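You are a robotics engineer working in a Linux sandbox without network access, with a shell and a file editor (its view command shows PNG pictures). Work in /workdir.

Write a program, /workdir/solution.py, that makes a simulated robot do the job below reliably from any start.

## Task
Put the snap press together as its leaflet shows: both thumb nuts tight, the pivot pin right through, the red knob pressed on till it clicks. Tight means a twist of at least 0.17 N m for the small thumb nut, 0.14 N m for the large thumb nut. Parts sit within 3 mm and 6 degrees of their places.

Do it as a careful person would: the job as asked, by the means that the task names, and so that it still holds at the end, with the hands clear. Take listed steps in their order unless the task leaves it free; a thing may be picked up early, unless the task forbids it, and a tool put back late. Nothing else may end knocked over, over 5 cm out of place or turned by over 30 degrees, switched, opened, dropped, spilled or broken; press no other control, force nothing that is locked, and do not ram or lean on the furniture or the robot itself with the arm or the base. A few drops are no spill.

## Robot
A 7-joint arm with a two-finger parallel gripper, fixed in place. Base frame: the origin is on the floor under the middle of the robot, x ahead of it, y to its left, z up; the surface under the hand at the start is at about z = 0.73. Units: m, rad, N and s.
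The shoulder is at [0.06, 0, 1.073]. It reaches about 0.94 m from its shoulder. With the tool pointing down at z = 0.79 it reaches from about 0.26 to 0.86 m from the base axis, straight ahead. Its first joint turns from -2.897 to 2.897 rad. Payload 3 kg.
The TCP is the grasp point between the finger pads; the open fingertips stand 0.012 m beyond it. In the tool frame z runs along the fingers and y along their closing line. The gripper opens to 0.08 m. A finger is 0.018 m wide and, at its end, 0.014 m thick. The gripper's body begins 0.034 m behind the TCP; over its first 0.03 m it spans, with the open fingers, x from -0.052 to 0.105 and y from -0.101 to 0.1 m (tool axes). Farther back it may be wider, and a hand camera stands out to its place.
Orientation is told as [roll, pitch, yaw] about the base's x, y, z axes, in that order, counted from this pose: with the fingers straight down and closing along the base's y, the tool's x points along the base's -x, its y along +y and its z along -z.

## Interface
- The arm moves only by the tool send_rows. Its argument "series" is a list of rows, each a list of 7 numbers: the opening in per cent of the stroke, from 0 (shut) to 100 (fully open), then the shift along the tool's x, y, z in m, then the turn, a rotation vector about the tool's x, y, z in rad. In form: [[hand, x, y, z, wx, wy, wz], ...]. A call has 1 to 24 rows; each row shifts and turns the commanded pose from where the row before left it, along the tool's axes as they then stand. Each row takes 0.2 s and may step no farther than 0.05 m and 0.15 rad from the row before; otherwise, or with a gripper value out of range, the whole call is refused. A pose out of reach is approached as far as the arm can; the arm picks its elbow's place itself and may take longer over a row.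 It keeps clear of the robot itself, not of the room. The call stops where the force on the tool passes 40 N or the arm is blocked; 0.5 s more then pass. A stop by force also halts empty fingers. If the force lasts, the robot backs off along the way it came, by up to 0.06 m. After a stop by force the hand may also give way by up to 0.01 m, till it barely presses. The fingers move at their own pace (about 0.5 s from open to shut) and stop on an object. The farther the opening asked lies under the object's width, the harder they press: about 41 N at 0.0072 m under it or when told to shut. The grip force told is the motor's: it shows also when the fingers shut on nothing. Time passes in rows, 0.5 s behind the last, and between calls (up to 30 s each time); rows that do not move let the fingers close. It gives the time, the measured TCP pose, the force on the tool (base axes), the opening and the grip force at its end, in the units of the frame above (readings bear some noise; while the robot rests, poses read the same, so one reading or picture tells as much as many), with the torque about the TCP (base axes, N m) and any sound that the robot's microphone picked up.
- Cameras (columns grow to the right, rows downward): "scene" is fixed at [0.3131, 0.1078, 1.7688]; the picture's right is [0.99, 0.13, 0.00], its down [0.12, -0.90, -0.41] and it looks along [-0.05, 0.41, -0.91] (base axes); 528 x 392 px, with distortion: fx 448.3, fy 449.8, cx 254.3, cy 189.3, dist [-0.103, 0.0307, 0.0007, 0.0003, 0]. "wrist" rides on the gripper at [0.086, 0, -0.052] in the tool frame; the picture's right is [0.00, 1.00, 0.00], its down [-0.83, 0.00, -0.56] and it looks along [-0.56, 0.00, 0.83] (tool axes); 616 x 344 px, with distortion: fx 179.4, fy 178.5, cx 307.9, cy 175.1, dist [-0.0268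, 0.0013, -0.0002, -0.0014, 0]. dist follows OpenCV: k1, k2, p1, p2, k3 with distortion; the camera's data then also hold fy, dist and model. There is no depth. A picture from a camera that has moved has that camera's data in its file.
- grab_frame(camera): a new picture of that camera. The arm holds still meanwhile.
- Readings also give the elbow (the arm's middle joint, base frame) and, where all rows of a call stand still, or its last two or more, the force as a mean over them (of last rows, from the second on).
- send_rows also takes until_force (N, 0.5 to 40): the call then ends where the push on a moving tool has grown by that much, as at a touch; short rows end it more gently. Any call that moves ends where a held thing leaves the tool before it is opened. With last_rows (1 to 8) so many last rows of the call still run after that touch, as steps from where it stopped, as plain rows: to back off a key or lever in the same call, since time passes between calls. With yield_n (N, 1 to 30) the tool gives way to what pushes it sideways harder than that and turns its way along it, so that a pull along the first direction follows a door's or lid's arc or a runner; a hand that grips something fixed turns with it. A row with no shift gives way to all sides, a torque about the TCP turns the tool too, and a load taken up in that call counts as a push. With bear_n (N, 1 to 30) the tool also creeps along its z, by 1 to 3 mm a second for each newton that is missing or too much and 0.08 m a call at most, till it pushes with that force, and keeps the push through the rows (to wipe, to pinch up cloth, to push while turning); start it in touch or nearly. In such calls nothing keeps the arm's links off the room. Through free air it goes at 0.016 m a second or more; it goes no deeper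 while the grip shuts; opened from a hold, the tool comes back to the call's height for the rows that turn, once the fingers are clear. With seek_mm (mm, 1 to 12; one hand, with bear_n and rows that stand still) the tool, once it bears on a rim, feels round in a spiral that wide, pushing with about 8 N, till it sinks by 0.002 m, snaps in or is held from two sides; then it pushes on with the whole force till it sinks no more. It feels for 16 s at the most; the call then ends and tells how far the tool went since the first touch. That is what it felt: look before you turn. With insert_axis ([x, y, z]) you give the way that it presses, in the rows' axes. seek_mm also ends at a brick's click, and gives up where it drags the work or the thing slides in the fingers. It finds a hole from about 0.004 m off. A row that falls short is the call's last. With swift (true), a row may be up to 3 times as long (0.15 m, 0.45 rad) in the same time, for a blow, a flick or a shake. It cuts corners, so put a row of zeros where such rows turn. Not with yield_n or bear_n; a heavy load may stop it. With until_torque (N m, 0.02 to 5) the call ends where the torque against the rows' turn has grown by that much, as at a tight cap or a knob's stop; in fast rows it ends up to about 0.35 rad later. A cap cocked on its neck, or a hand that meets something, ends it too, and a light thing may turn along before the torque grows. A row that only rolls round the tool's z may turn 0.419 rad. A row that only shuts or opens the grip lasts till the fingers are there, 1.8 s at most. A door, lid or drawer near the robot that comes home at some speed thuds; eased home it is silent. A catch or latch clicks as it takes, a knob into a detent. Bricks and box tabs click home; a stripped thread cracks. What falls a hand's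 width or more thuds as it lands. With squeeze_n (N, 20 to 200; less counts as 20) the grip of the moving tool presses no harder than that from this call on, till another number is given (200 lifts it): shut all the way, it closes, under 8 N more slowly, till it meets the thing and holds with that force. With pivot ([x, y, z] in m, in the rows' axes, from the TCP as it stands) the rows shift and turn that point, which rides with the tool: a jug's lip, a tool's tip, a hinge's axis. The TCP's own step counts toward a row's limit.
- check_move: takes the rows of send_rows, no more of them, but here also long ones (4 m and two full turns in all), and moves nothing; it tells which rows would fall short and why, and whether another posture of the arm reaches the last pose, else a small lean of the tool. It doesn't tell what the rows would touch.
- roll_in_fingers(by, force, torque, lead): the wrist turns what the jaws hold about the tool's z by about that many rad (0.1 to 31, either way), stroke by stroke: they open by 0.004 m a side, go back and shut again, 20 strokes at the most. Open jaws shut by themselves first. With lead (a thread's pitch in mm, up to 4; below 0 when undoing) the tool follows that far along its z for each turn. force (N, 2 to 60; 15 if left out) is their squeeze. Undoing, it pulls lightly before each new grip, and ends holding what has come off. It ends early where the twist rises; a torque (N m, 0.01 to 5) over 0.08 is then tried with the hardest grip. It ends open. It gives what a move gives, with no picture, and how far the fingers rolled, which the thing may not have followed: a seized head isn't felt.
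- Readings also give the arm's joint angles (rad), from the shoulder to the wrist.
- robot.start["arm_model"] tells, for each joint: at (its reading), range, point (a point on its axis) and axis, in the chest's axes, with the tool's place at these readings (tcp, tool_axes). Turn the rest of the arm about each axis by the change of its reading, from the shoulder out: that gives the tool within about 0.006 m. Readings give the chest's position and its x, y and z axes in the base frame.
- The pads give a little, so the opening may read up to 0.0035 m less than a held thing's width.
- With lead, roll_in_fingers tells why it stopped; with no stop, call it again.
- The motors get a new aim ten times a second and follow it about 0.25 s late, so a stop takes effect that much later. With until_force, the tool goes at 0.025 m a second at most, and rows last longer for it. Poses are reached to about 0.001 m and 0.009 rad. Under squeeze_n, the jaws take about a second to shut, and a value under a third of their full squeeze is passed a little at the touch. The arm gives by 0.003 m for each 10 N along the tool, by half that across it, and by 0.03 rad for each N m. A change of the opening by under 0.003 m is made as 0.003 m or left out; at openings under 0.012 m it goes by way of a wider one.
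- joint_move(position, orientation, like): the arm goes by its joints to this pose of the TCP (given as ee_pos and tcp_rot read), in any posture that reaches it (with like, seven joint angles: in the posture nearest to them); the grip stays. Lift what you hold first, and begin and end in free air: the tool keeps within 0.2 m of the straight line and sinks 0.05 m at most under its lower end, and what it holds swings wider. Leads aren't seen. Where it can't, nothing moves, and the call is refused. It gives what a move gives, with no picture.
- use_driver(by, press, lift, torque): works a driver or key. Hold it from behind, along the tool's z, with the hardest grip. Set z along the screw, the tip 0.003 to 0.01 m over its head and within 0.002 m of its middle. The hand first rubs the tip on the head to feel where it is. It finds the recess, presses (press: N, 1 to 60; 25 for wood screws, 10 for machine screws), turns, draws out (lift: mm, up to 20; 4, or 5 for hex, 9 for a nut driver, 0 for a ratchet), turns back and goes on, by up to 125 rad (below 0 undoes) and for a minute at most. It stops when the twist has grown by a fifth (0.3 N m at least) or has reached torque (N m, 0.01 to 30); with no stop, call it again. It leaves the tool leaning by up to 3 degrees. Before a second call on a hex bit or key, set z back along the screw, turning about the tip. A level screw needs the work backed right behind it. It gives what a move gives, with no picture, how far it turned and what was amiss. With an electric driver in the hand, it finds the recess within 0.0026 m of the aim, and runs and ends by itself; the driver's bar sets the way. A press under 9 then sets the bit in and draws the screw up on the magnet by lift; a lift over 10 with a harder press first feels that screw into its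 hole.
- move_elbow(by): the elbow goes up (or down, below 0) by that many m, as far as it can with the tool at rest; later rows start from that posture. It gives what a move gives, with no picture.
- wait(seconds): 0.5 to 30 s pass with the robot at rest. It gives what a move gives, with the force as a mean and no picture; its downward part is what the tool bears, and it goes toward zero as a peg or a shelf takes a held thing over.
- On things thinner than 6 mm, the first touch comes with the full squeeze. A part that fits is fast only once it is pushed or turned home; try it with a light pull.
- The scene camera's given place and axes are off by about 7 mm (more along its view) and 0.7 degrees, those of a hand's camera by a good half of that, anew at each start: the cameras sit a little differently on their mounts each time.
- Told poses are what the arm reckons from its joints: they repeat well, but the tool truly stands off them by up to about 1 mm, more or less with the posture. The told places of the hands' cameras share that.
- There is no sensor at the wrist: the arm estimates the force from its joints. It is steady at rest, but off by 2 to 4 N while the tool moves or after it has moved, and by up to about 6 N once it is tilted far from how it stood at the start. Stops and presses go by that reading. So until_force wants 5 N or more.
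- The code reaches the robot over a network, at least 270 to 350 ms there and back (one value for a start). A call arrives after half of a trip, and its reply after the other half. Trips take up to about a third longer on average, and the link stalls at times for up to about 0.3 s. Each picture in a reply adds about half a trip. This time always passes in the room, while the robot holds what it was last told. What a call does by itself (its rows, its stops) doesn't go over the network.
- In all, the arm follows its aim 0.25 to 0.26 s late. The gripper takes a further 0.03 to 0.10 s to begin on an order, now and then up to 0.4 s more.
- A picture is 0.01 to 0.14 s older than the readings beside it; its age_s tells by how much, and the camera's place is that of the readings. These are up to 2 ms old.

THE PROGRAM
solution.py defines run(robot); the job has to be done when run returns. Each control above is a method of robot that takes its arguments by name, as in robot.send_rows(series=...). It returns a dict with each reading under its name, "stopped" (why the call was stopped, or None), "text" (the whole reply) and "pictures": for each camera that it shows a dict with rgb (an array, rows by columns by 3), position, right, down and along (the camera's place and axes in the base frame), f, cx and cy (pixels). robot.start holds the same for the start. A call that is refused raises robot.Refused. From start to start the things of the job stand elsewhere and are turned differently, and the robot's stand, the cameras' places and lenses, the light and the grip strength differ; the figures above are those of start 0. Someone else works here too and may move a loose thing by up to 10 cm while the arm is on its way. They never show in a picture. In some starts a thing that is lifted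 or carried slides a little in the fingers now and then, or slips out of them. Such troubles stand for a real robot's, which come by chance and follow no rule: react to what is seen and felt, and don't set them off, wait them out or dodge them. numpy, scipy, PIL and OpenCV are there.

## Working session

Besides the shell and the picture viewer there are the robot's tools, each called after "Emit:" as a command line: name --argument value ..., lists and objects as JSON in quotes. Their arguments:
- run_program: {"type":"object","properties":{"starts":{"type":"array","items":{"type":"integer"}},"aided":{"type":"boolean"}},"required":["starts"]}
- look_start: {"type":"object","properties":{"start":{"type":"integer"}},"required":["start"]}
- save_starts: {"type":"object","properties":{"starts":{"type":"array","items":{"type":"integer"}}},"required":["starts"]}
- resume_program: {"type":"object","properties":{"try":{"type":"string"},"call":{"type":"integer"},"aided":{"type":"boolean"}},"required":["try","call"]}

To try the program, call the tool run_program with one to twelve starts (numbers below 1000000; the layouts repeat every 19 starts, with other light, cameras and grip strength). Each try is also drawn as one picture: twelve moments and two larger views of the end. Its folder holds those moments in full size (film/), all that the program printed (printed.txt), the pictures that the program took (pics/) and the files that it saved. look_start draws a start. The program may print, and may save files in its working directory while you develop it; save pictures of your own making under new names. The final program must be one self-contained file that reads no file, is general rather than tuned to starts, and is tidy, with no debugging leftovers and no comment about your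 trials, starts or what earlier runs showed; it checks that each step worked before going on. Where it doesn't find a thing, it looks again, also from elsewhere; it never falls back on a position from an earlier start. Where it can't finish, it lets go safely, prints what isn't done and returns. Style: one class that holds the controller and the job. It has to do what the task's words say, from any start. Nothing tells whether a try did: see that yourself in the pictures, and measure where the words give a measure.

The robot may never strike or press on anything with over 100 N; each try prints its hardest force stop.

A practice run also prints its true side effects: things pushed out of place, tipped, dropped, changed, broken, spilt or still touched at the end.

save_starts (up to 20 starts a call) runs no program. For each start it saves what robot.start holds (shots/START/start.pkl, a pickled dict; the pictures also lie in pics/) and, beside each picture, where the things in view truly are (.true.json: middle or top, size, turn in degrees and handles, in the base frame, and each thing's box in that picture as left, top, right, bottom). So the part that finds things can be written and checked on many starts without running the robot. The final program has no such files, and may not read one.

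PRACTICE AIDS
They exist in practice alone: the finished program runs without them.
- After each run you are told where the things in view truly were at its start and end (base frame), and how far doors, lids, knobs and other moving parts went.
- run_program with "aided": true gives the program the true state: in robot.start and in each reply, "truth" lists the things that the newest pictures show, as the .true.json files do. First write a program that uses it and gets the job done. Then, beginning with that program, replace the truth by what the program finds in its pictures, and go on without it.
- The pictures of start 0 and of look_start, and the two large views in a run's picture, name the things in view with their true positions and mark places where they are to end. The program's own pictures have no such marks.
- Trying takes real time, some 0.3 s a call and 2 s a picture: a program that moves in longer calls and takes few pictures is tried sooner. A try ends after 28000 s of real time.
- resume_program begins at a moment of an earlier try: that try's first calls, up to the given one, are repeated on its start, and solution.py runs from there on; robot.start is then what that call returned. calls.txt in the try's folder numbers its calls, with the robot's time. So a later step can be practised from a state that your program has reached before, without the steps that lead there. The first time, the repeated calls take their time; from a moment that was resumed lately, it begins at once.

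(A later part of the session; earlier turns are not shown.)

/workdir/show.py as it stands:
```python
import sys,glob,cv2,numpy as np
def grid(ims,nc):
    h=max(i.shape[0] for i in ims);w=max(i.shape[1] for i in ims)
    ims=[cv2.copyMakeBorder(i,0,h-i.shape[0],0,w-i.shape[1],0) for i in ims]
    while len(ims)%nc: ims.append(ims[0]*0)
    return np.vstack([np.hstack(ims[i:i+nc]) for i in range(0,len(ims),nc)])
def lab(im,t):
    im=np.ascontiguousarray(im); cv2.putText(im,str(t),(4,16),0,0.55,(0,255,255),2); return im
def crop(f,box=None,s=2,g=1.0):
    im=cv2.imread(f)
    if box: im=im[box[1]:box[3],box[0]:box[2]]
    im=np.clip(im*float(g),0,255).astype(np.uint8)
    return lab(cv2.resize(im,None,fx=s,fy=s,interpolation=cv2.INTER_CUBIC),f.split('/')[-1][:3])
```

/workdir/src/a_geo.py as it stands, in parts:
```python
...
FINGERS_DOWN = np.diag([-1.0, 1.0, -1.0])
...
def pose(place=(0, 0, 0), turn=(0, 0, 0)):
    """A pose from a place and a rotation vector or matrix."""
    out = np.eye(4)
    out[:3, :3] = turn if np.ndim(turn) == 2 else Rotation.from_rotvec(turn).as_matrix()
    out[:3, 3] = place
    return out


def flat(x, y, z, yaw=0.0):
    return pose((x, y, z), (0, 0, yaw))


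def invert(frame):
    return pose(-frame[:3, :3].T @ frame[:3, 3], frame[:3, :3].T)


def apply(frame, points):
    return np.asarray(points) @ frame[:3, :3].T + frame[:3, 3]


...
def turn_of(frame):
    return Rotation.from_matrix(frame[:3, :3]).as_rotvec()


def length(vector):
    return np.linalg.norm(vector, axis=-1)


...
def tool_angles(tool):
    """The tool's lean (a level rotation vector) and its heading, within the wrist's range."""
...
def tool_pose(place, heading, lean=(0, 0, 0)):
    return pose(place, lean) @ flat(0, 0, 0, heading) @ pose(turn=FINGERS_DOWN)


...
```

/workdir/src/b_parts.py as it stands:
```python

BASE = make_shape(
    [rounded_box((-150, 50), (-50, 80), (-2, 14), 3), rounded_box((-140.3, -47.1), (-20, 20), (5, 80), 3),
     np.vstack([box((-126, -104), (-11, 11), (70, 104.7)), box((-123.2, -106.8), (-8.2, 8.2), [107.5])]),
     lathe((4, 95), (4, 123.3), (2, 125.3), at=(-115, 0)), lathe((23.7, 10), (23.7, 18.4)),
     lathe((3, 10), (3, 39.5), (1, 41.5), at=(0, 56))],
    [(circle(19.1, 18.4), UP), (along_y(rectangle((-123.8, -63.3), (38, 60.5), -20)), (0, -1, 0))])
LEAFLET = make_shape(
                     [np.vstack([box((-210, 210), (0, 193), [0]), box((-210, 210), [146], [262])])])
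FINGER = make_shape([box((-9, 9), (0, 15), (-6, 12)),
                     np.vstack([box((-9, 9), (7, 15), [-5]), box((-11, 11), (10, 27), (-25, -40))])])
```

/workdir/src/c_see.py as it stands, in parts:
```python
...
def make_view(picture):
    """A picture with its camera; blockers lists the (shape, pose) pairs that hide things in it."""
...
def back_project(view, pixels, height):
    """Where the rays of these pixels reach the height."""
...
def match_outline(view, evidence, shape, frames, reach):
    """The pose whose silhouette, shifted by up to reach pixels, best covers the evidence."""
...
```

View /workdir/v/a.png

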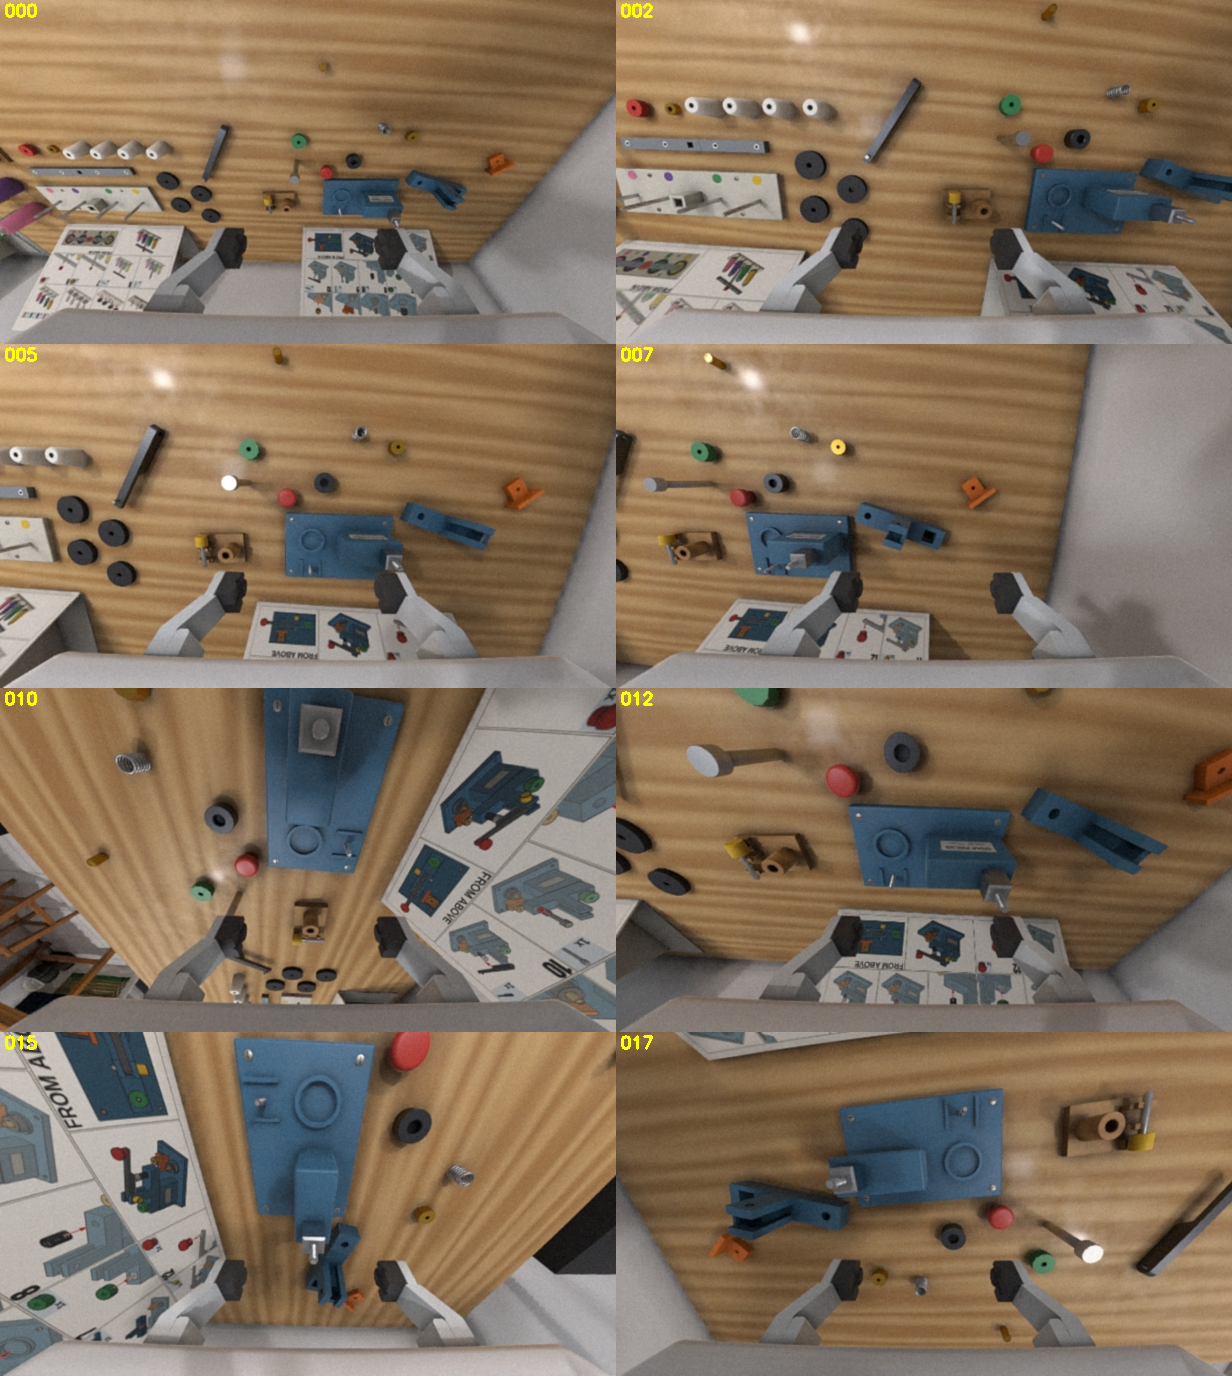

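View /workdir/v/b.png

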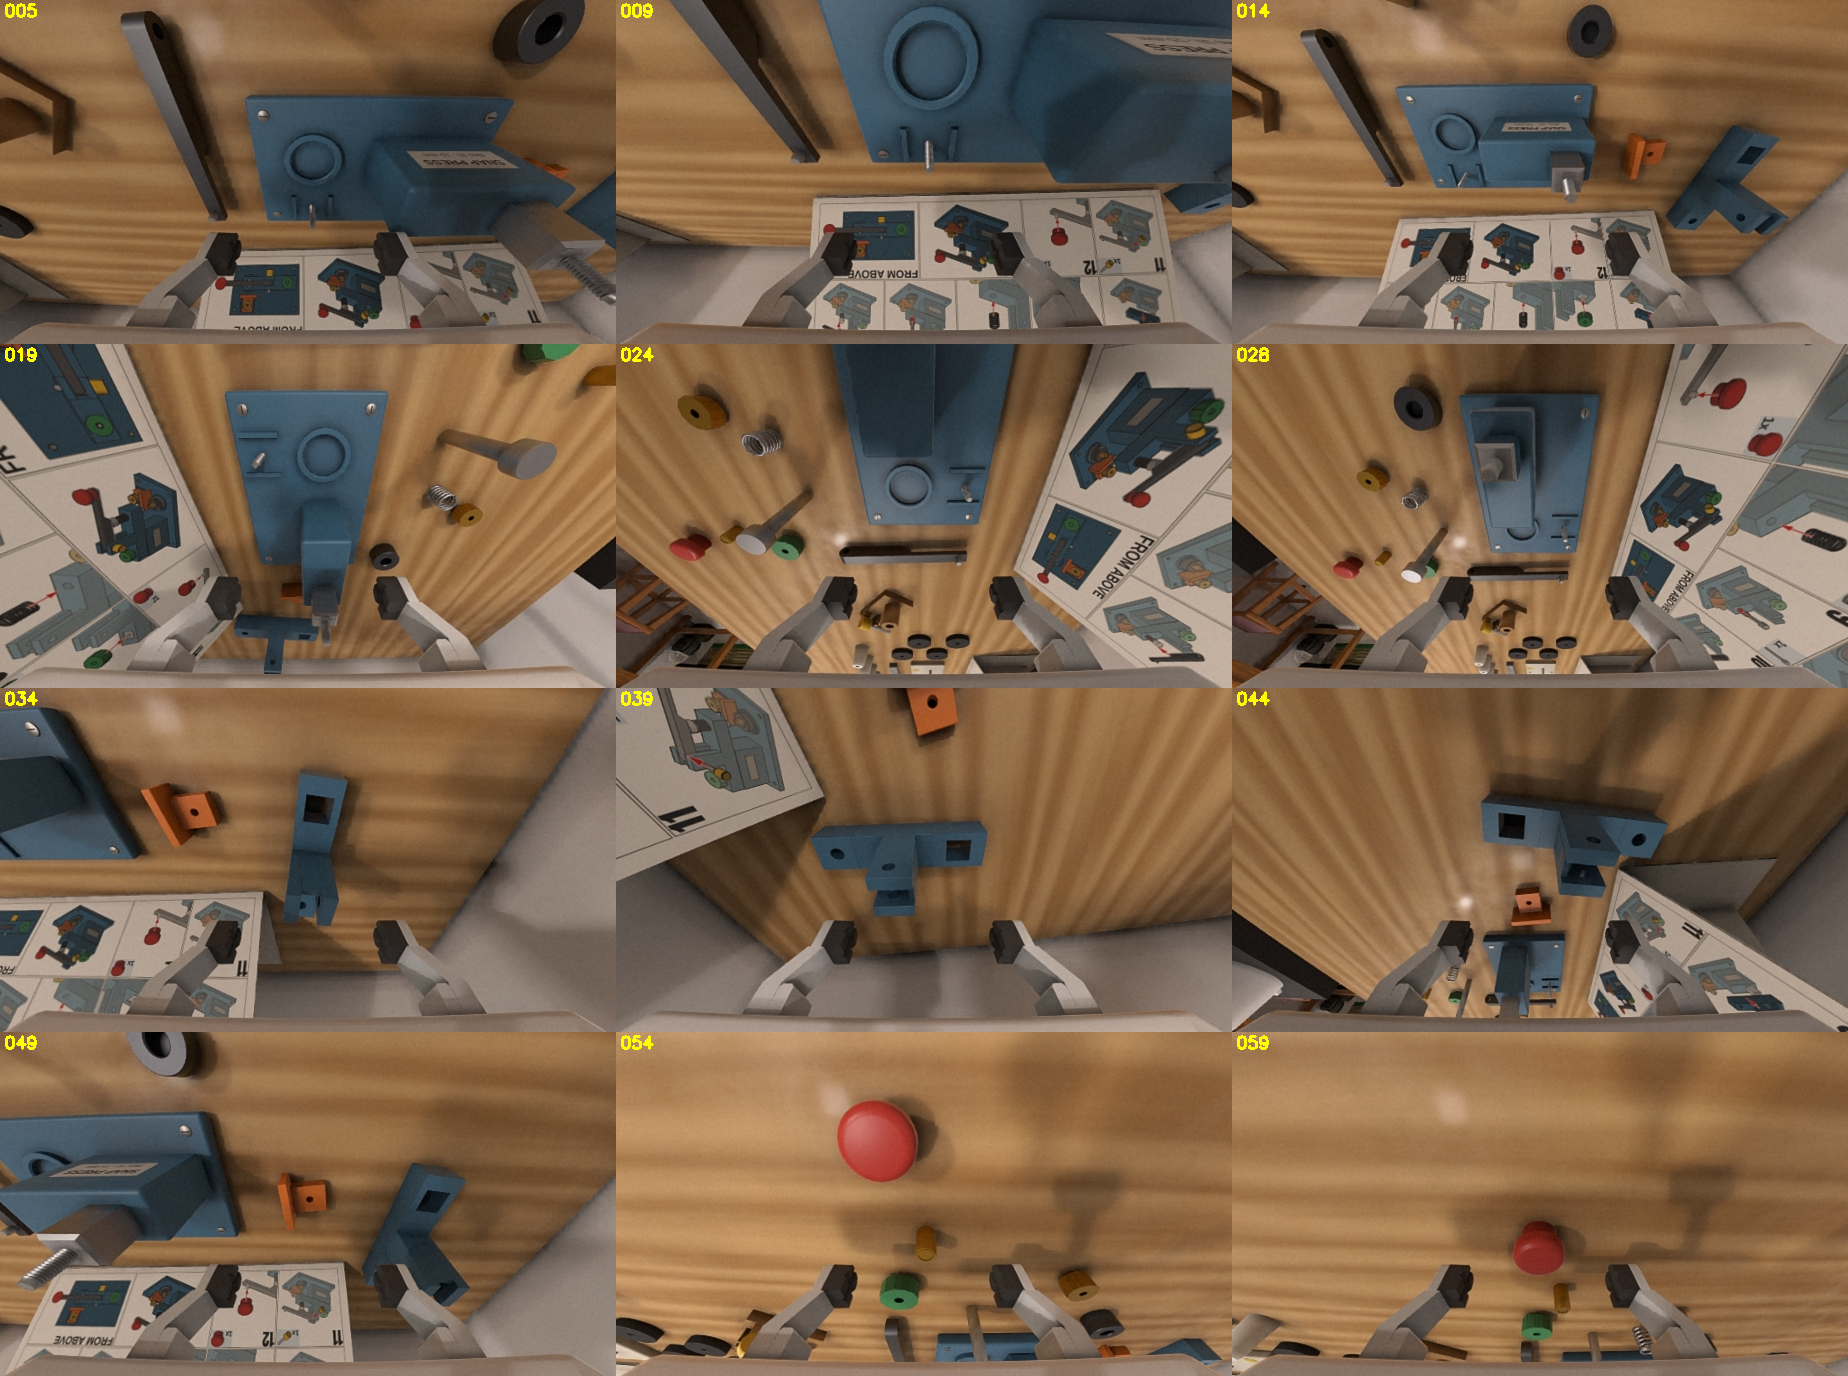

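View /workdir/v/c.png

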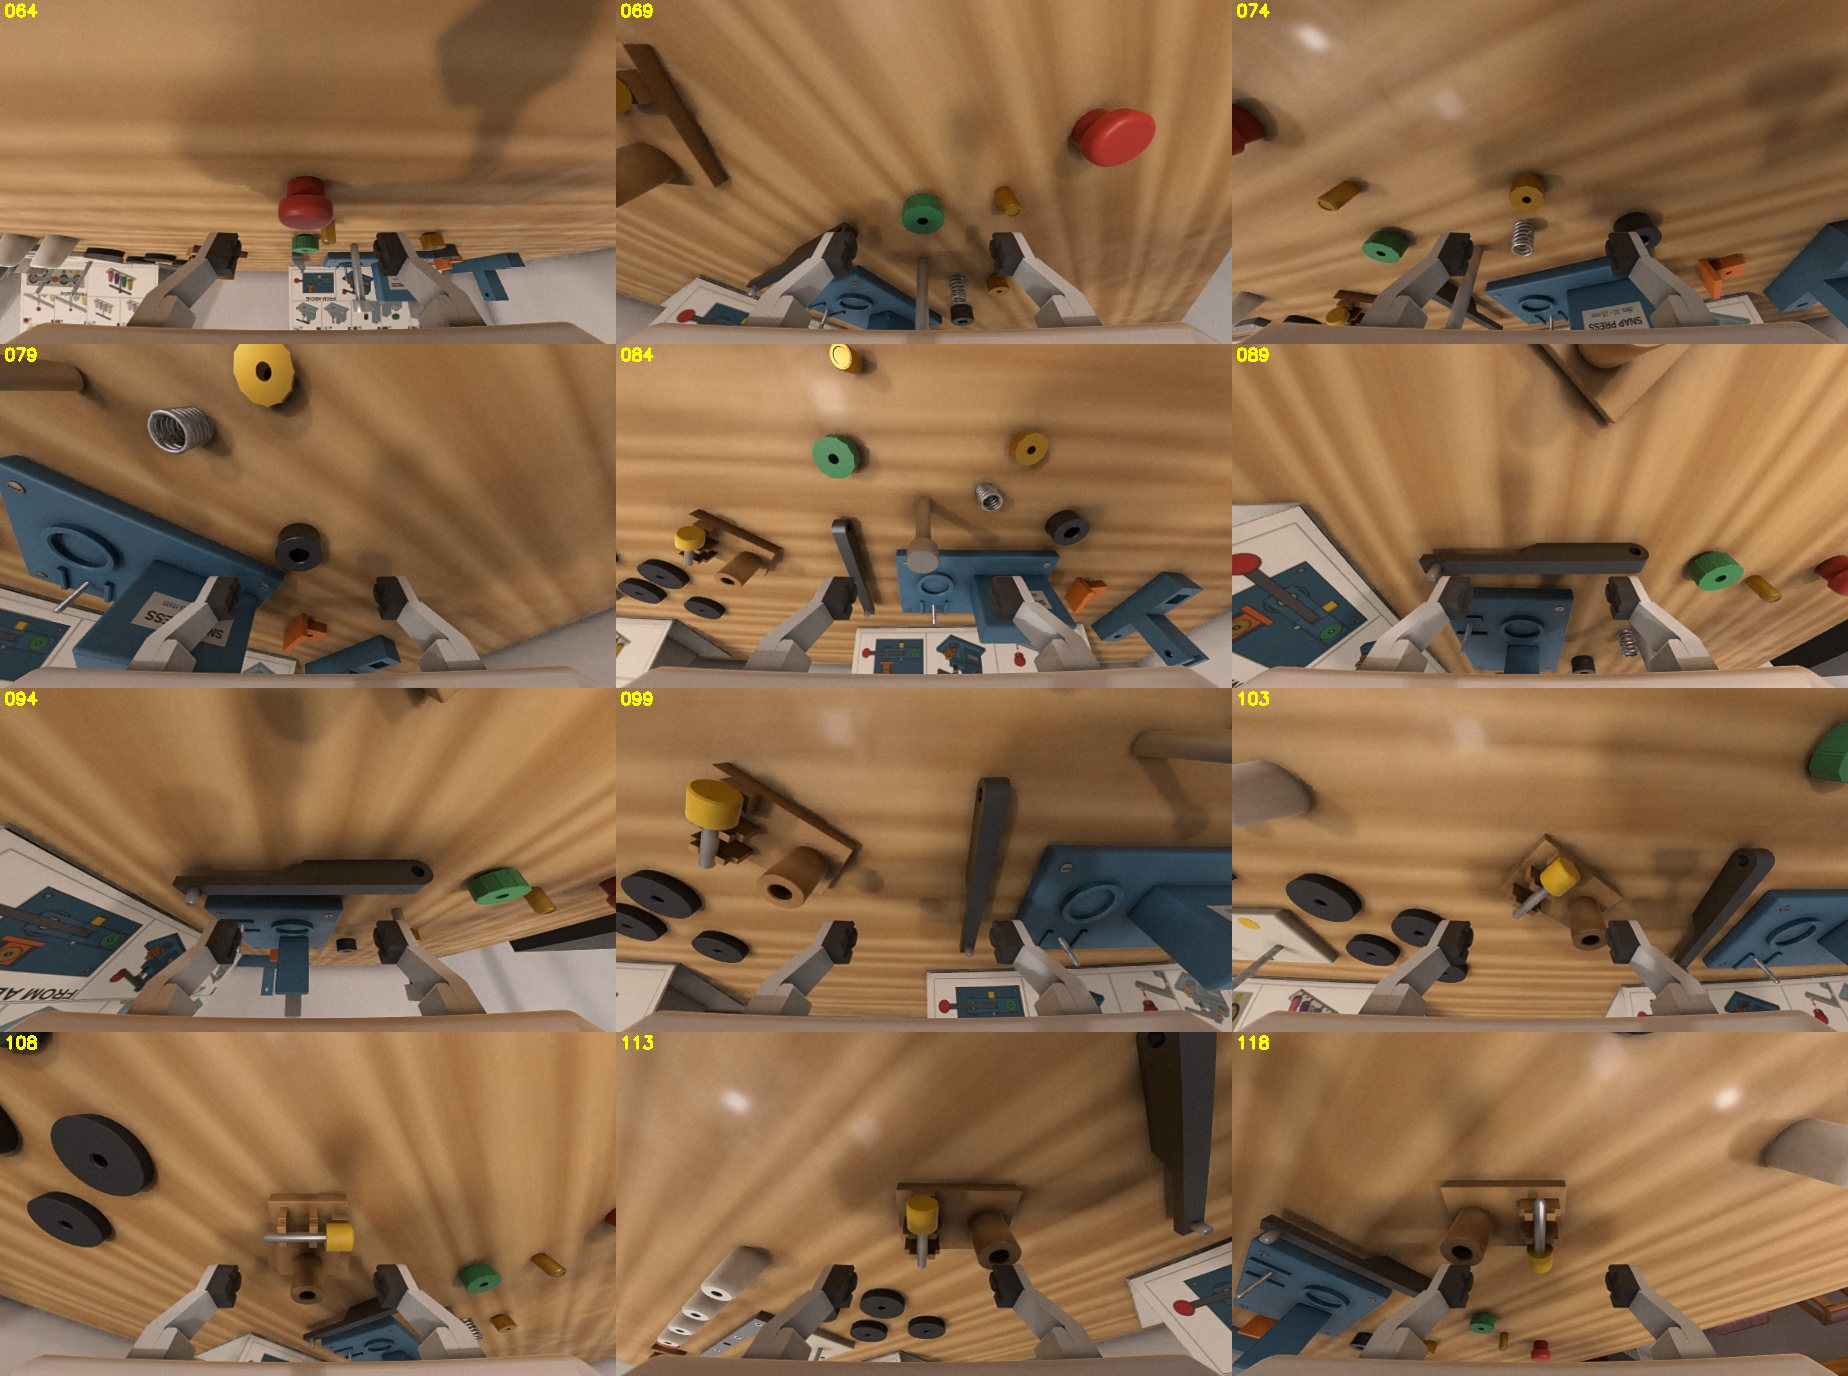

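```bash
cd /workdir && cat > stage2.py <<'EOF'


class S1:
    def __init__(self, robot):
        self.robot=robot; self.read(robot.start); self.hand=100
    def read(self, reply):
        self.reply=reply
        self.tool=pose(reply['ee_pos'],Rotation.from_euler('xyz',reply['tcp_rot']).as_matrix()@FINGERS_DOWN)
    def move(self,target):
        (l0,h0),(l1,h1)=tool_angles(self.tool),tool_angles(target);p0,p1=self.tool[:3,3],target[:3,3]
        n=int(max(length(p1-p0)/0.045,(abs(h1-h0)+length(l1-l0))/0.14))+1
        P=[self.tool]+[tool_pose(p0+(p1-p0)*s,h0+(h1-h0)*s,l0+(l1-l0)*s) for s in np.arange(1,n+1)/n]
        rows=[[self.hand,*d[:3,3].tolist(),*turn_of(d).tolist()] for d in [invert(a)@b for a,b in zip(P,P[1:])]]
        for i in range(0,n,24): self.read(self.robot.send_rows(series=rows[i:i+24]))
def run(robot):
    import pickle
    s=S1(robot);log=open('log.txt','w')
    v=make_view(robot.start['pictures']['scene'])
    im=v.image+4;blue=((np.log(im[...,2]/im[...,0])>0.25)&(np.log(im[...,1]/im[...,0])>0.12)).astype(np.uint8)
    n,l,st,c=cv2.connectedComponentsWithStats(cv2.morphologyEx(blue,cv2.MORPH_CLOSE,np.ones((3,3))));k=1+st[1:,4].argmax()
    c0=back_project(v,c[k],0.75)
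    b=np.arctan2(c0[1],c0[0])
    sc,T=match_outline(v,blue*np.float32(2)-1,BASE,[flat(*c0[:2],.73,b-np.pi/2+a)@flat(.05,-.015,0) for a in np.radians(np.arange(-40,40,3))],15)
    yaw=turn_of(T)[2]+np.pi/2;X=T[:3,0];out=[]
    f=lambda M:f'{(M[:3,3]*1000).round(2)} {(turn_of(M)*1000).round(1)}'
    for x,y,z,h,lean in ((.22,-.2,.22,0,.2),(-.04,-.2,.22,0,.2),(-.3,-.2,.22,0,.2),(-.06,0,.17,-1.3,0),(-.04,0,.17,0,0),(-.06,0,.17,1.57,0),(-.3,-.08,.24,2.9,-.4),(-.04,-.08,.24,2.9,-.4),(.22,-.08,.24,2.8,-.4)):
        G=tool_pose(apply(T,(x,y,z)),yaw+h,-X*lean)
        s.move(G);t0=s.tool;st=s.reply['stopped']
        r=robot.grab_frame(camera='wrist');v0=make_view(r['pictures']['wrist'])
        s.read(robot.wait(seconds=0.5));t1=s.tool
        r=robot.grab_frame(camera='wrist');v=make_view(r['pictures']['wrist'])
        print(st,'err',f(invert(G)@t0),'| drift',f(invert(t0)@t1),'| cam drift',f(invert(v0.told)@v.told),'| M',f(invert(t1)@v.told),file=log)
        out.append((r['pictures']['wrist'],s.tool,s.reply['width']))
    pickle.dump((T,out),open('survey.pkl','wb'))
EOF
cat src/a_geo.py src/b_parts.py src/c_see.py stage2.py > solution.py
```

```text
(no output)
```

Emit:
run_program --starts '[0,3,4,9,13,17]'

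```text
start 0: the program ran to its end; ended at 47 s after 36 calls; force stops 0; side effects: none; picture: runs/008_start0/film.png
truly, at the start (base frame, m): die holder middle [0.079, 0.58, 0.74], turned 83.0 degrees; lower die middle [0.151, 0.618, 0.741], turned 105.0 degrees; hem guide middle [0.327, 0.443, 0.743], turned -38.0 degrees; press head middle [0.266, 0.725, 0.774], turned 175.0 degrees; return spring middle [0.664, 0.498, 0.743], turned 62.0 degrees; press ram middle [0.481, 0.715, 0.748], turned 109.0 degrees; press lever middle [0.478, 0.345, 0.745], turned 97.0 degrees; pivot pin middle [0.665, 0.365, 0.76], turned -56.0 degrees; small thumb nut middle [0.309, 0.596, 0.739], turned -137.0 degrees; large thumb nut middle [0.367, 0.519, 0.739], turned -19.0 degrees; palm knob middle [0.577, 0.486, 0.743], turned -60.0 degrees; cone holder middle [0.704, 0.124, 0.75], turned -45.0 degrees; cone holder middle [0.752, 0.076, 0.75], turned -45.0 degrees
truly, at the end (base frame, m): die holder middle [0.079, 0.58, 0.74], turned 83.0 degrees; lower die middle [0.151, 0.618, 0.741], turned 105.0 degrees; hem guide middle [0.327, 0.443, 0.743], turned -38.0 degrees; press head middle [0.266, 0.725, 0.774], turned 175.0 degrees; return spring middle [0.664, 0.498, 0.743], turned 62.0 degrees; press ram middle [0.481, 0.715, 0.748], turned 109.0 degrees; press lever middle [0.478, 0.345, 0.745], turned 97.0 degrees; pivot pin middle [0.665, 0.365, 0.76], turned -56.0 degrees; small thumb nut middle [0.309, 0.596, 0.739], turned -137.0 degrees; large thumb nut middle [0.367, 0.519, 0.739], turned -19.0 degrees; palm knob middle [0.577, 0.486, 0.743], turned -60.0 degrees; tool stand middle [0.651, 0.387, 0.753], turned -56.0 degrees; cone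 seat middle [0.772, 0.26, 0.735], turned -45.0 degrees; cone holder middle [0.704, 0.124, 0.75], turned -45.0 degrees; cone seat middle [0.836, 0.324, 0.735], turned -45.0 degrees; cone seat middle [0.795, 0.173, 0.735], turned -45.0 degrees

start 3: the program ran to its end; ended at 50 s after 36 calls; force stops 0; side effects: none; picture: runs/008_start3/film.png
truly, at the start (base frame, m): die holder middle [0.349, 0.675, 0.74], turned 163.0 degrees; lower die middle [0.646, 0.496, 0.741], turned -35.0 degrees; hem guide middle [0.256, 0.648, 0.743], turned -79.0 degrees; press head middle [0.371, 0.811, 0.774], turned 119.0 degrees; return spring middle [0.46, 0.714, 0.743], turned 149.0 degrees; press ram middle [0.399, 0.502, 0.772], turned -33.0 degrees; press lever middle [0.467, 0.322, 0.745], turned -168.0 degrees; pivot pin middle [0.725, 0.363, 0.76], turned -10.0 degrees; small thumb nut middle [0.353, 0.416, 0.739], turned -83.0 degrees; large thumb nut middle [0.442, 0.457, 0.739], turned 149.0 degrees; palm knob middle [0.618, 0.31, 0.743], turned 45.0 degrees
truly, at the end (base frame, m): die holder middle [0.349, 0.675, 0.74], turned 163.0 degrees; lower die middle [0.646, 0.496, 0.741], turned -35.0 degrees; hem guide middle [0.256, 0.648, 0.743], turned -79.0 degrees; press head middle [0.371, 0.811, 0.774], turned 119.0 degrees; return spring middle [0.46, 0.714, 0.743], turned 149.0 degrees; press ram middle [0.399, 0.502, 0.772], turned -33.0 degrees; press lever middle [0.467, 0.322, 0.745], turned -168.0 degrees; pivot pin middle [0.725, 0.363, 0.76], turned -10.0 degrees; small thumb nut middle [0.353, 0.416, 0.739], turned -83.0 degrees; large thumb nut middle [0.442, 0.457, 0.739], turned 149.0 degrees; palm knob middle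 [0.618, 0.31, 0.743], turned 45.0 degrees; tool stand middle [0.699, 0.367, 0.753], turned -10.0 degrees; cone seat middle [0.843, 0.26, 0.735], turned -45.0 degrees; cone holder middle [0.774, 0.124, 0.75], turned -45.0 degrees; cone seat middle [0.907, 0.324, 0.735], turned -45.0 degrees; cone seat middle [0.866, 0.173, 0.735], turned -45.0 degrees

start 4: the program ran to its end; ended at 48 s after 36 calls; force stops 0; side effects: none; picture: runs/008_start4/film.png
truly, at the start (base frame, m): die holder middle [0.351, 0.406, 0.74], turned -109.0 degrees; lower die middle [0.751, 0.522, 0.741], turned -121.0 degrees; hem guide middle [0.246, 0.571, 0.743], turned 23.0 degrees; press head middle [0.424, 0.647, 0.774], turned -153.0 degrees; return spring middle [0.732, 0.441, 0.743], turned 143.0 degrees; press ram middle [0.59, 0.479, 0.786], turned -175.0 degrees; press lever middle [0.683, 0.334, 0.745], turned -131.0 degrees; pivot pin middle [0.786, 0.262, 0.76], turned -28.0 degrees; small thumb nut middle [0.359, 0.525, 0.739], turned 50.0 degrees; large thumb nut middle [0.526, 0.415, 0.739], turned 100.0 degrees; palm knob middle [0.646, 0.37, 0.743], turned 81.0 degrees
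truly, at the end (base frame, m): die holder middle [0.351, 0.406, 0.74], turned -109.0 degrees; lower die middle [0.751, 0.522, 0.741], turned -121.0 degrees; hem guide middle [0.246, 0.571, 0.743], turned 23.0 degrees; press head middle [0.424, 0.647, 0.774], turned -153.0 degrees; return spring middle [0.732, 0.441, 0.743], turned 143.0 degrees; press ram middle [0.59, 0.479, 0.786], turned -175.0 degrees; press lever middle [0.683, 0.334, 0.745], turned -131.0 degrees; pivot pin middle [0.786, 0.262, 0.76], turned -28.0 degrees; small thumb nut middle [0.359, 0.525, 0.739], turned 50.0 degrees; large thumb nut middle [0.526, 0.415, 0.739], turned 100.0 degrees; palm knob middle [0.646, 0.37, 0.743], turned 81.0 degrees; tool stand middle [0.763, 0.274, 0.753], turned -28.0 degrees; cone seat middle [0.914, 0.19, 0.735], turned -45.0 degrees; cone holder middle [0.845, 0.053, 0.75], turned -45.0 degrees; cone seat middle [0.977, 0.253, 0.735], turned -45.0 degrees; cone seat middle [0.937, 0.103, 0.735], turned -45.0 degrees

start 9: the program ran to its end; ended at 49 s after 36 calls; force stops 0; side effects: none; picture: runs/008_start9/film.png
truly, at the start (base frame, m): die holder middle [0.584, 0.124, 0.74], turned -28.0 degrees; lower die middle [0.447, -0.081, 0.741], turned -179.0 degrees; hem guide middle [0.704, 0.213, 0.743], turned 6.0 degrees; press head middle [0.75, 0.322, 0.774], turned -8.0 degrees; return spring middle [0.546, 0.029, 0.743], turned -118.0 degrees; press ram middle [0.558, -0.031, 0.772], turned -149.0 degrees; press lever middle [0.661, -0.116, 0.745], turned 2.0 degrees; pivot pin middle [0.603, -0.284, 0.76], turned -129.0 degrees; small thumb nut middle [0.502, 0.053, 0.739], turned -176.0 degrees; large thumb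 nut middle [0.51, -0.104, 0.739], turned 160.0 degrees; palm knob middle [0.378, -0.101, 0.743], turned -39.0 degrees
truly, at the end (base frame, m): die holder middle [0.584, 0.124, 0.74], turned -28.0 degrees; lower die middle [0.447, -0.081, 0.741], turned -179.0 degrees; hem guide middle [0.704, 0.213, 0.743], turned 6.0 degrees; press head middle [0.75, 0.322, 0.774], turned -8.0 degrees; return spring middle [0.546, 0.029, 0.743], turned -118.0 degrees; press ram middle [0.558, -0.031, 0.772], turned -149.0 degrees; press lever middle [0.661, -0.116, 0.745], turned 2.0 degrees; pivot pin middle [0.603, -0.284, 0.76], turned -129.0 degrees; large thumb nut middle [0.51, -0.104, 0.739], turned 160.0 degrees; palm knob middle [0.378, -0.101, 0.743], turned -39.0 degrees; tool stand middle [0.62, -0.264, 0.753], turned -129.0 degrees; cone seat middle [0.68, -0.412, 0.735], turned -90.0 degrees; cone holder middle [0.535, -0.46, 0.75], turned -90.0 degrees; cone seat middle [0.77, -0.412, 0.735], turned -90.0 degrees; cone seat middle [0.635, -0.49, 0.735], turned -90.0 degrees; cone seat middle [0.725, -0.49, 0.735], turned -90.0 degrees

start 13: the program ran to its end; ended at 47 s after 36 calls; force stops 0; side effects: none; picture: runs/008_start13/film.png
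truly, at the start (base frame, m): die holder middle [0.598, 0.577, 0.74], turned 157.0 degrees; lower die middle [0.335, 0.489, 0.741], turned 154.0 degrees; hem guide middle [0.307, 0.358, 0.743], turned 30.0 degrees; press head middle [0.437, 0.59, 0.774], turned 19.0 degrees; return spring middle [0.487, 0.213, 0.743], turned 55.0 degrees; press ram middle [0.863, 0.278, 0.772], turned -88.0 degrees; press lever middle [0.671, 0.266, 0.745], turned -57.0 degrees; pivot pin middle [0.802, 0.246, 0.76], turned -39.0 degrees; small thumb nut middle [0.415, 0.361, 0.739], turned -129.0 degrees; large thumb nut middle [0.487, 0.365, 0.739], turned -41.0 degrees; palm knob middle [0.591, 0.213, 0.743], turned 3.0 degrees
truly, at the end (base frame, m): die holder middle [0.598, 0.577, 0.74], turned 157.0 degrees; lower die middle [0.335, 0.489, 0.741], turned 154.0 degrees; hem guide middle [0.307, 0.358, 0.743], turned 30.0 degrees; press head middle [0.437, 0.59, 0.774], turned 19.0 degrees; return spring middle [0.487, 0.213, 0.743], turned 55.0 degrees; press ram middle [0.863, 0.278, 0.772], turned -88.0 degrees; press lever middle [0.671, 0.266, 0.745], turned -57.0 degrees; pivot pin middle [0.802, 0.246, 0.76], turned -39.0 degrees; small thumb nut middle [0.415, 0.361, 0.739], turned -129.0 degrees; large thumb nut middle [0.487, 0.365, 0.739], turned -41.0 degrees; palm knob middle [0.591, 0.213, 0.743], turned 3.0 degrees; tool stand middle [0.782, 0.262, 0.753], turned -39.0 degrees; cone seat middle [0.878, 0.154, 0.735], turned -45.0 degrees; cone holder middle [0.81, 0.018, 0.75], turned -45.0 degrees; cone seat middle [0.942, 0.218, 0.735], turned -45.0 degrees; cone seat middle [0.902, 0.067, 0.735], turned -45.0 degrees

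start 17: the program ran to its end; ended at 46 s after 36 calls; force stops 0; side effects: none; picture: runs/008_start17/film.png
truly, at the start (base frame, m): die holder middle [0.34, 0.791, 0.74], turned 27.0 degrees; lower die middle [0.439, 0.667, 0.741], turned -171.0 degrees; hem guide middle [0.315, 0.671, 0.743], turned -35.0 degrees; press head middle [0.315, 0.49, 0.774], turned 151.0 degrees; return spring middle [0.707, 0.337, 0.743], turned -49.0 degrees; press ram middle [0.621, 0.428, 0.772], turned -104.0 degrees; press lever middle [0.695, 0.493, 0.745], turned 86.0 degrees; pivot pin middle [0.846, 0.37, 0.76], turned -22.0 degrees; small thumb nut middle [0.487, 0.464, 0.739], turned 146.0 degrees; large thumb nut middle [0.469, 0.321, 0.739], turned 40.0 degrees; palm knob middle [0.458, 0.398, 0.743], turned -178.0 degrees
truly, at the end (base frame, m): die holder middle [0.34, 0.791, 0.74], turned 27.0 degrees; lower die middle [0.439, 0.667, 0.741], turned -171.0 degrees; hem guide middle [0.315, 0.671, 0.743], turned -35.0 degrees; press head middle [0.315, 0.49, 0.774], turned 151.0 degrees; return spring middle [0.707, 0.337, 0.743], turned -49.0 degrees; press ram middle [0.621, 0.428, 0.772], turned -104.0 degrees; press lever middle [0.695, 0.493, 0.745], turned 86.0 degrees; pivot pin middle [0.846, 0.37, 0.76], turned -22.0 degrees; small thumb nut middle [0.487, 0.464, 0.739], turned 146.0 degrees; large thumb nut middle [0.469, 0.321, 0.739], turned 40.0 degrees; palm knob middle [0.458, 0.398, 0.743], turned -178.0 degrees; tool stand middle [0.822, 0.38, 0.753], turned -22.0 degrees; cone seat middle [0.878, 0.225, 0.735], turned -45.0 degrees; cone holder middle [0.81, 0.088, 0.75], turned -45.0 degrees; cone seat middle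 [0.942, 0.288, 0.735], turned -45.0 degrees; cone seat middle [0.902, 0.138, 0.735], turned -45.0 degrees
```

```bash
cd /workdir && cat runs/008_start9/log.txt runs/008_start3/log.txt; python -c "
from show import *
fs=sorted(glob.glob('runs/008_start13/pics/*wrist.png'))[2::2]
cv2.imwrite('v/a.png',grid([crop(f,None,1) for f in fs],3))"
```

```text
None err [0.06 0.53 0.01] [-1.7 -3.  -1.4] | drift [ 0.02 -0.1  -0.1 ] [0. 0. 0.] | cam drift [0. 0. 0.] [-0.  -0.   0.1] | M [ 87.46   1.11 -52.49] [-466.4 -468.8 1516.7]
None err [-0.61 -0.86  0.59] [-0.1  4.   0.6] | drift [ 0.02 -0.1  -0.1 ] [0. 0. 0.] | cam drift [0. 0. 0.] [-0.1 -0.1 -0.1] | M [ 87.3    0.45 -52.3 ] [-467.2 -468.8 1517.4]
None err [0.1  0.86 0.73] [3.7 4.  1.6] | drift [-0.33 -0.8   0.14] [-3.8 -0.  -1. ] | cam drift [-0.4   0.13 -0.06] [-0.2  0.3  0.2] | M [ 87.28   0.65 -52.2 ] [-467.4 -468.5 1517.2]
None err [ 1.46  0.44 -2.9 ] [-7.   0.  -3.4] | drift [-0.1  -0.03  0.1 ] [0. 0. 0.] | cam drift [0. 0. 0.] [ 0. -0.  0.] | M [ 87.33  -0.74 -52.61] [-468.4 -468.6 1516.8]
None err [-0.3  -0.18  1.  ] [ 2.  -0.  -3.4] | drift [-0.   0.2 -0.2] [0. 0. 5.] | cam drift [0.2 0.  0. ] [-0.  -0.5  0.7] | M [ 87.19   1.08 -52.2 ] [-467.8 -468.6 1516.5]
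None err [ 0.38 -0.61 -1.7 ] [-2.   2.  -0.4] | drift [-0.   0.1  0.2] [0. 0. 0.] | cam drift [-0.   -0.06  0.08] [ 0.1  0.  -0.1] | M [ 86.     0.98 -52.03] [-468.5 -466.1 1517.7]
None err [0.05 0.83 1.24] [-1.2  0.6  3.5] | drift [0. 0. 0.] [0. 0. 0.] | cam drift [0. 0. 0.] [-0.   0.1  0.1] | M [ 85.54  -0.81 -52.62] [-469.5 -467.6 1517.6]
None err [0.46 0.74 0.11] [ 1.9 -1.7  0.9] | drift [ 0.06 -0.32 -0.05] [-4.  -1.   0.1] | cam drift [-0.29  0.06  0.04] [-0.2  0.3 -0.2] | M [ 85.51  -0.59 -52.73] [-468.2 -466.7 1516.5]
None err [-0.44 -1.92  0.64] [ 1.5  2.9 -3.4] | drift [ 0.09 -0.03  0.04] [0. 0. 0.] | cam drift [ 0.09 -0.03 -0.02] [-0.  -0.2  0.1] | M [ 85.71  -0.31 -52.67] [-469.  -467.5 1516.3]
None err [-0.5   1.   -0.51] [ 3.   1.  -4.9] | drift [0.06 0.08 0.01] [0. 0. 0.] | cam drift [ 0.   -0.04  0.09] [0.  0.1 0.1] | M [ 87.42  -0.66 -52.2 ] [-468.2 -468.2 1519.1]
None err [-0.52 -1.62 -1.33] [-5.2 -0.   5.9] | drift [0.06 0.08 0.01] [0. 0. 0.] | cam drift [-0.06 -0.07 -0.03] [ 0. -0. -0.] | M [ 87.18  -1.04 -52.22] [-466.4 -467.7 1518.6]
None err [-0.14  0.74  1.2 ] [-1.8  1.  -1. ] | drift [-0.05 -0.22 -0.01] [0. 0. 0.] | cam drift [ 0.    0.04 -0.09] [-0.1  0.   0. ] | M [ 87.33  -0.54 -52.22] [-467.3 -468.3 1519.4]
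None err [ 1.43  0.65 -2.2 ] [-4. -6. -4.] | drift [-0.13 -0.05  0.2 ] [0. 0. 0.] | cam drift [0.04 0.02 0.13] [ 0.2 -0.1 -0. ] | M [ 85.66  -1.03 -52.62] [-467.3 -466.7 1518.4]
None err [-0.38 -0.18  0.2 ] [ 0.  0. -3.] | drift [0.06 0.08 0.1 ] [-2. -0.  4.] | cam drift [ 0.08 -0.05 -0.04] [-0.  -0.3  0.5] | M [ 87.24  -1.1  -52.3 ] [-466.8 -468.2 1518.9]
None err [-0.04  0.32  0.2 ] [-7.  2.  0.] | drift [ 0.09 -0.2  -0.1 ] [-0. -0.  4.] | cam drift [-0.06 -0.01 -0.13] [ 0.1 -0.7  0.5] | M [ 87.53   0.9  -52.12] [-467.6 -468.7 1518.4]
None err [-0.81  0.8   0.13] [ 3.7  5.8 -4.3] | drift [-0.14 -0.27 -0.14] [ 1.8 -0.7  2.9] | cam drift [0. 0. 0.] [-0.3 -0.3  0.4] | M [ 85.91   0.98 -52.69] [-467.5 -467.3 1518.9]
None err [-0.15 -0.14 -1.35] [ 4.4 -0.3 -5.5] | drift [0.14 0.64 0.43] [-3.8 -0.8  1.9] | cam drift [ 0.21 -0.11  0.06] [-0.   0.1  0.1] | M [ 86.21   0.99 -52.48] [-467.2 -467.2 1518.9]
None err [ 0.66 -0.97 -0.79] [-1.6 -4.  -2.2] | drift [-0.13  0.18  0.03] [-4.   1.  -0.1] | cam drift [-0.29  0.08 -0.05] [0.1 0.1 0.1] | M [ 86.07   1.37 -52.78] [-466.3 -467.2 1519.1]
```

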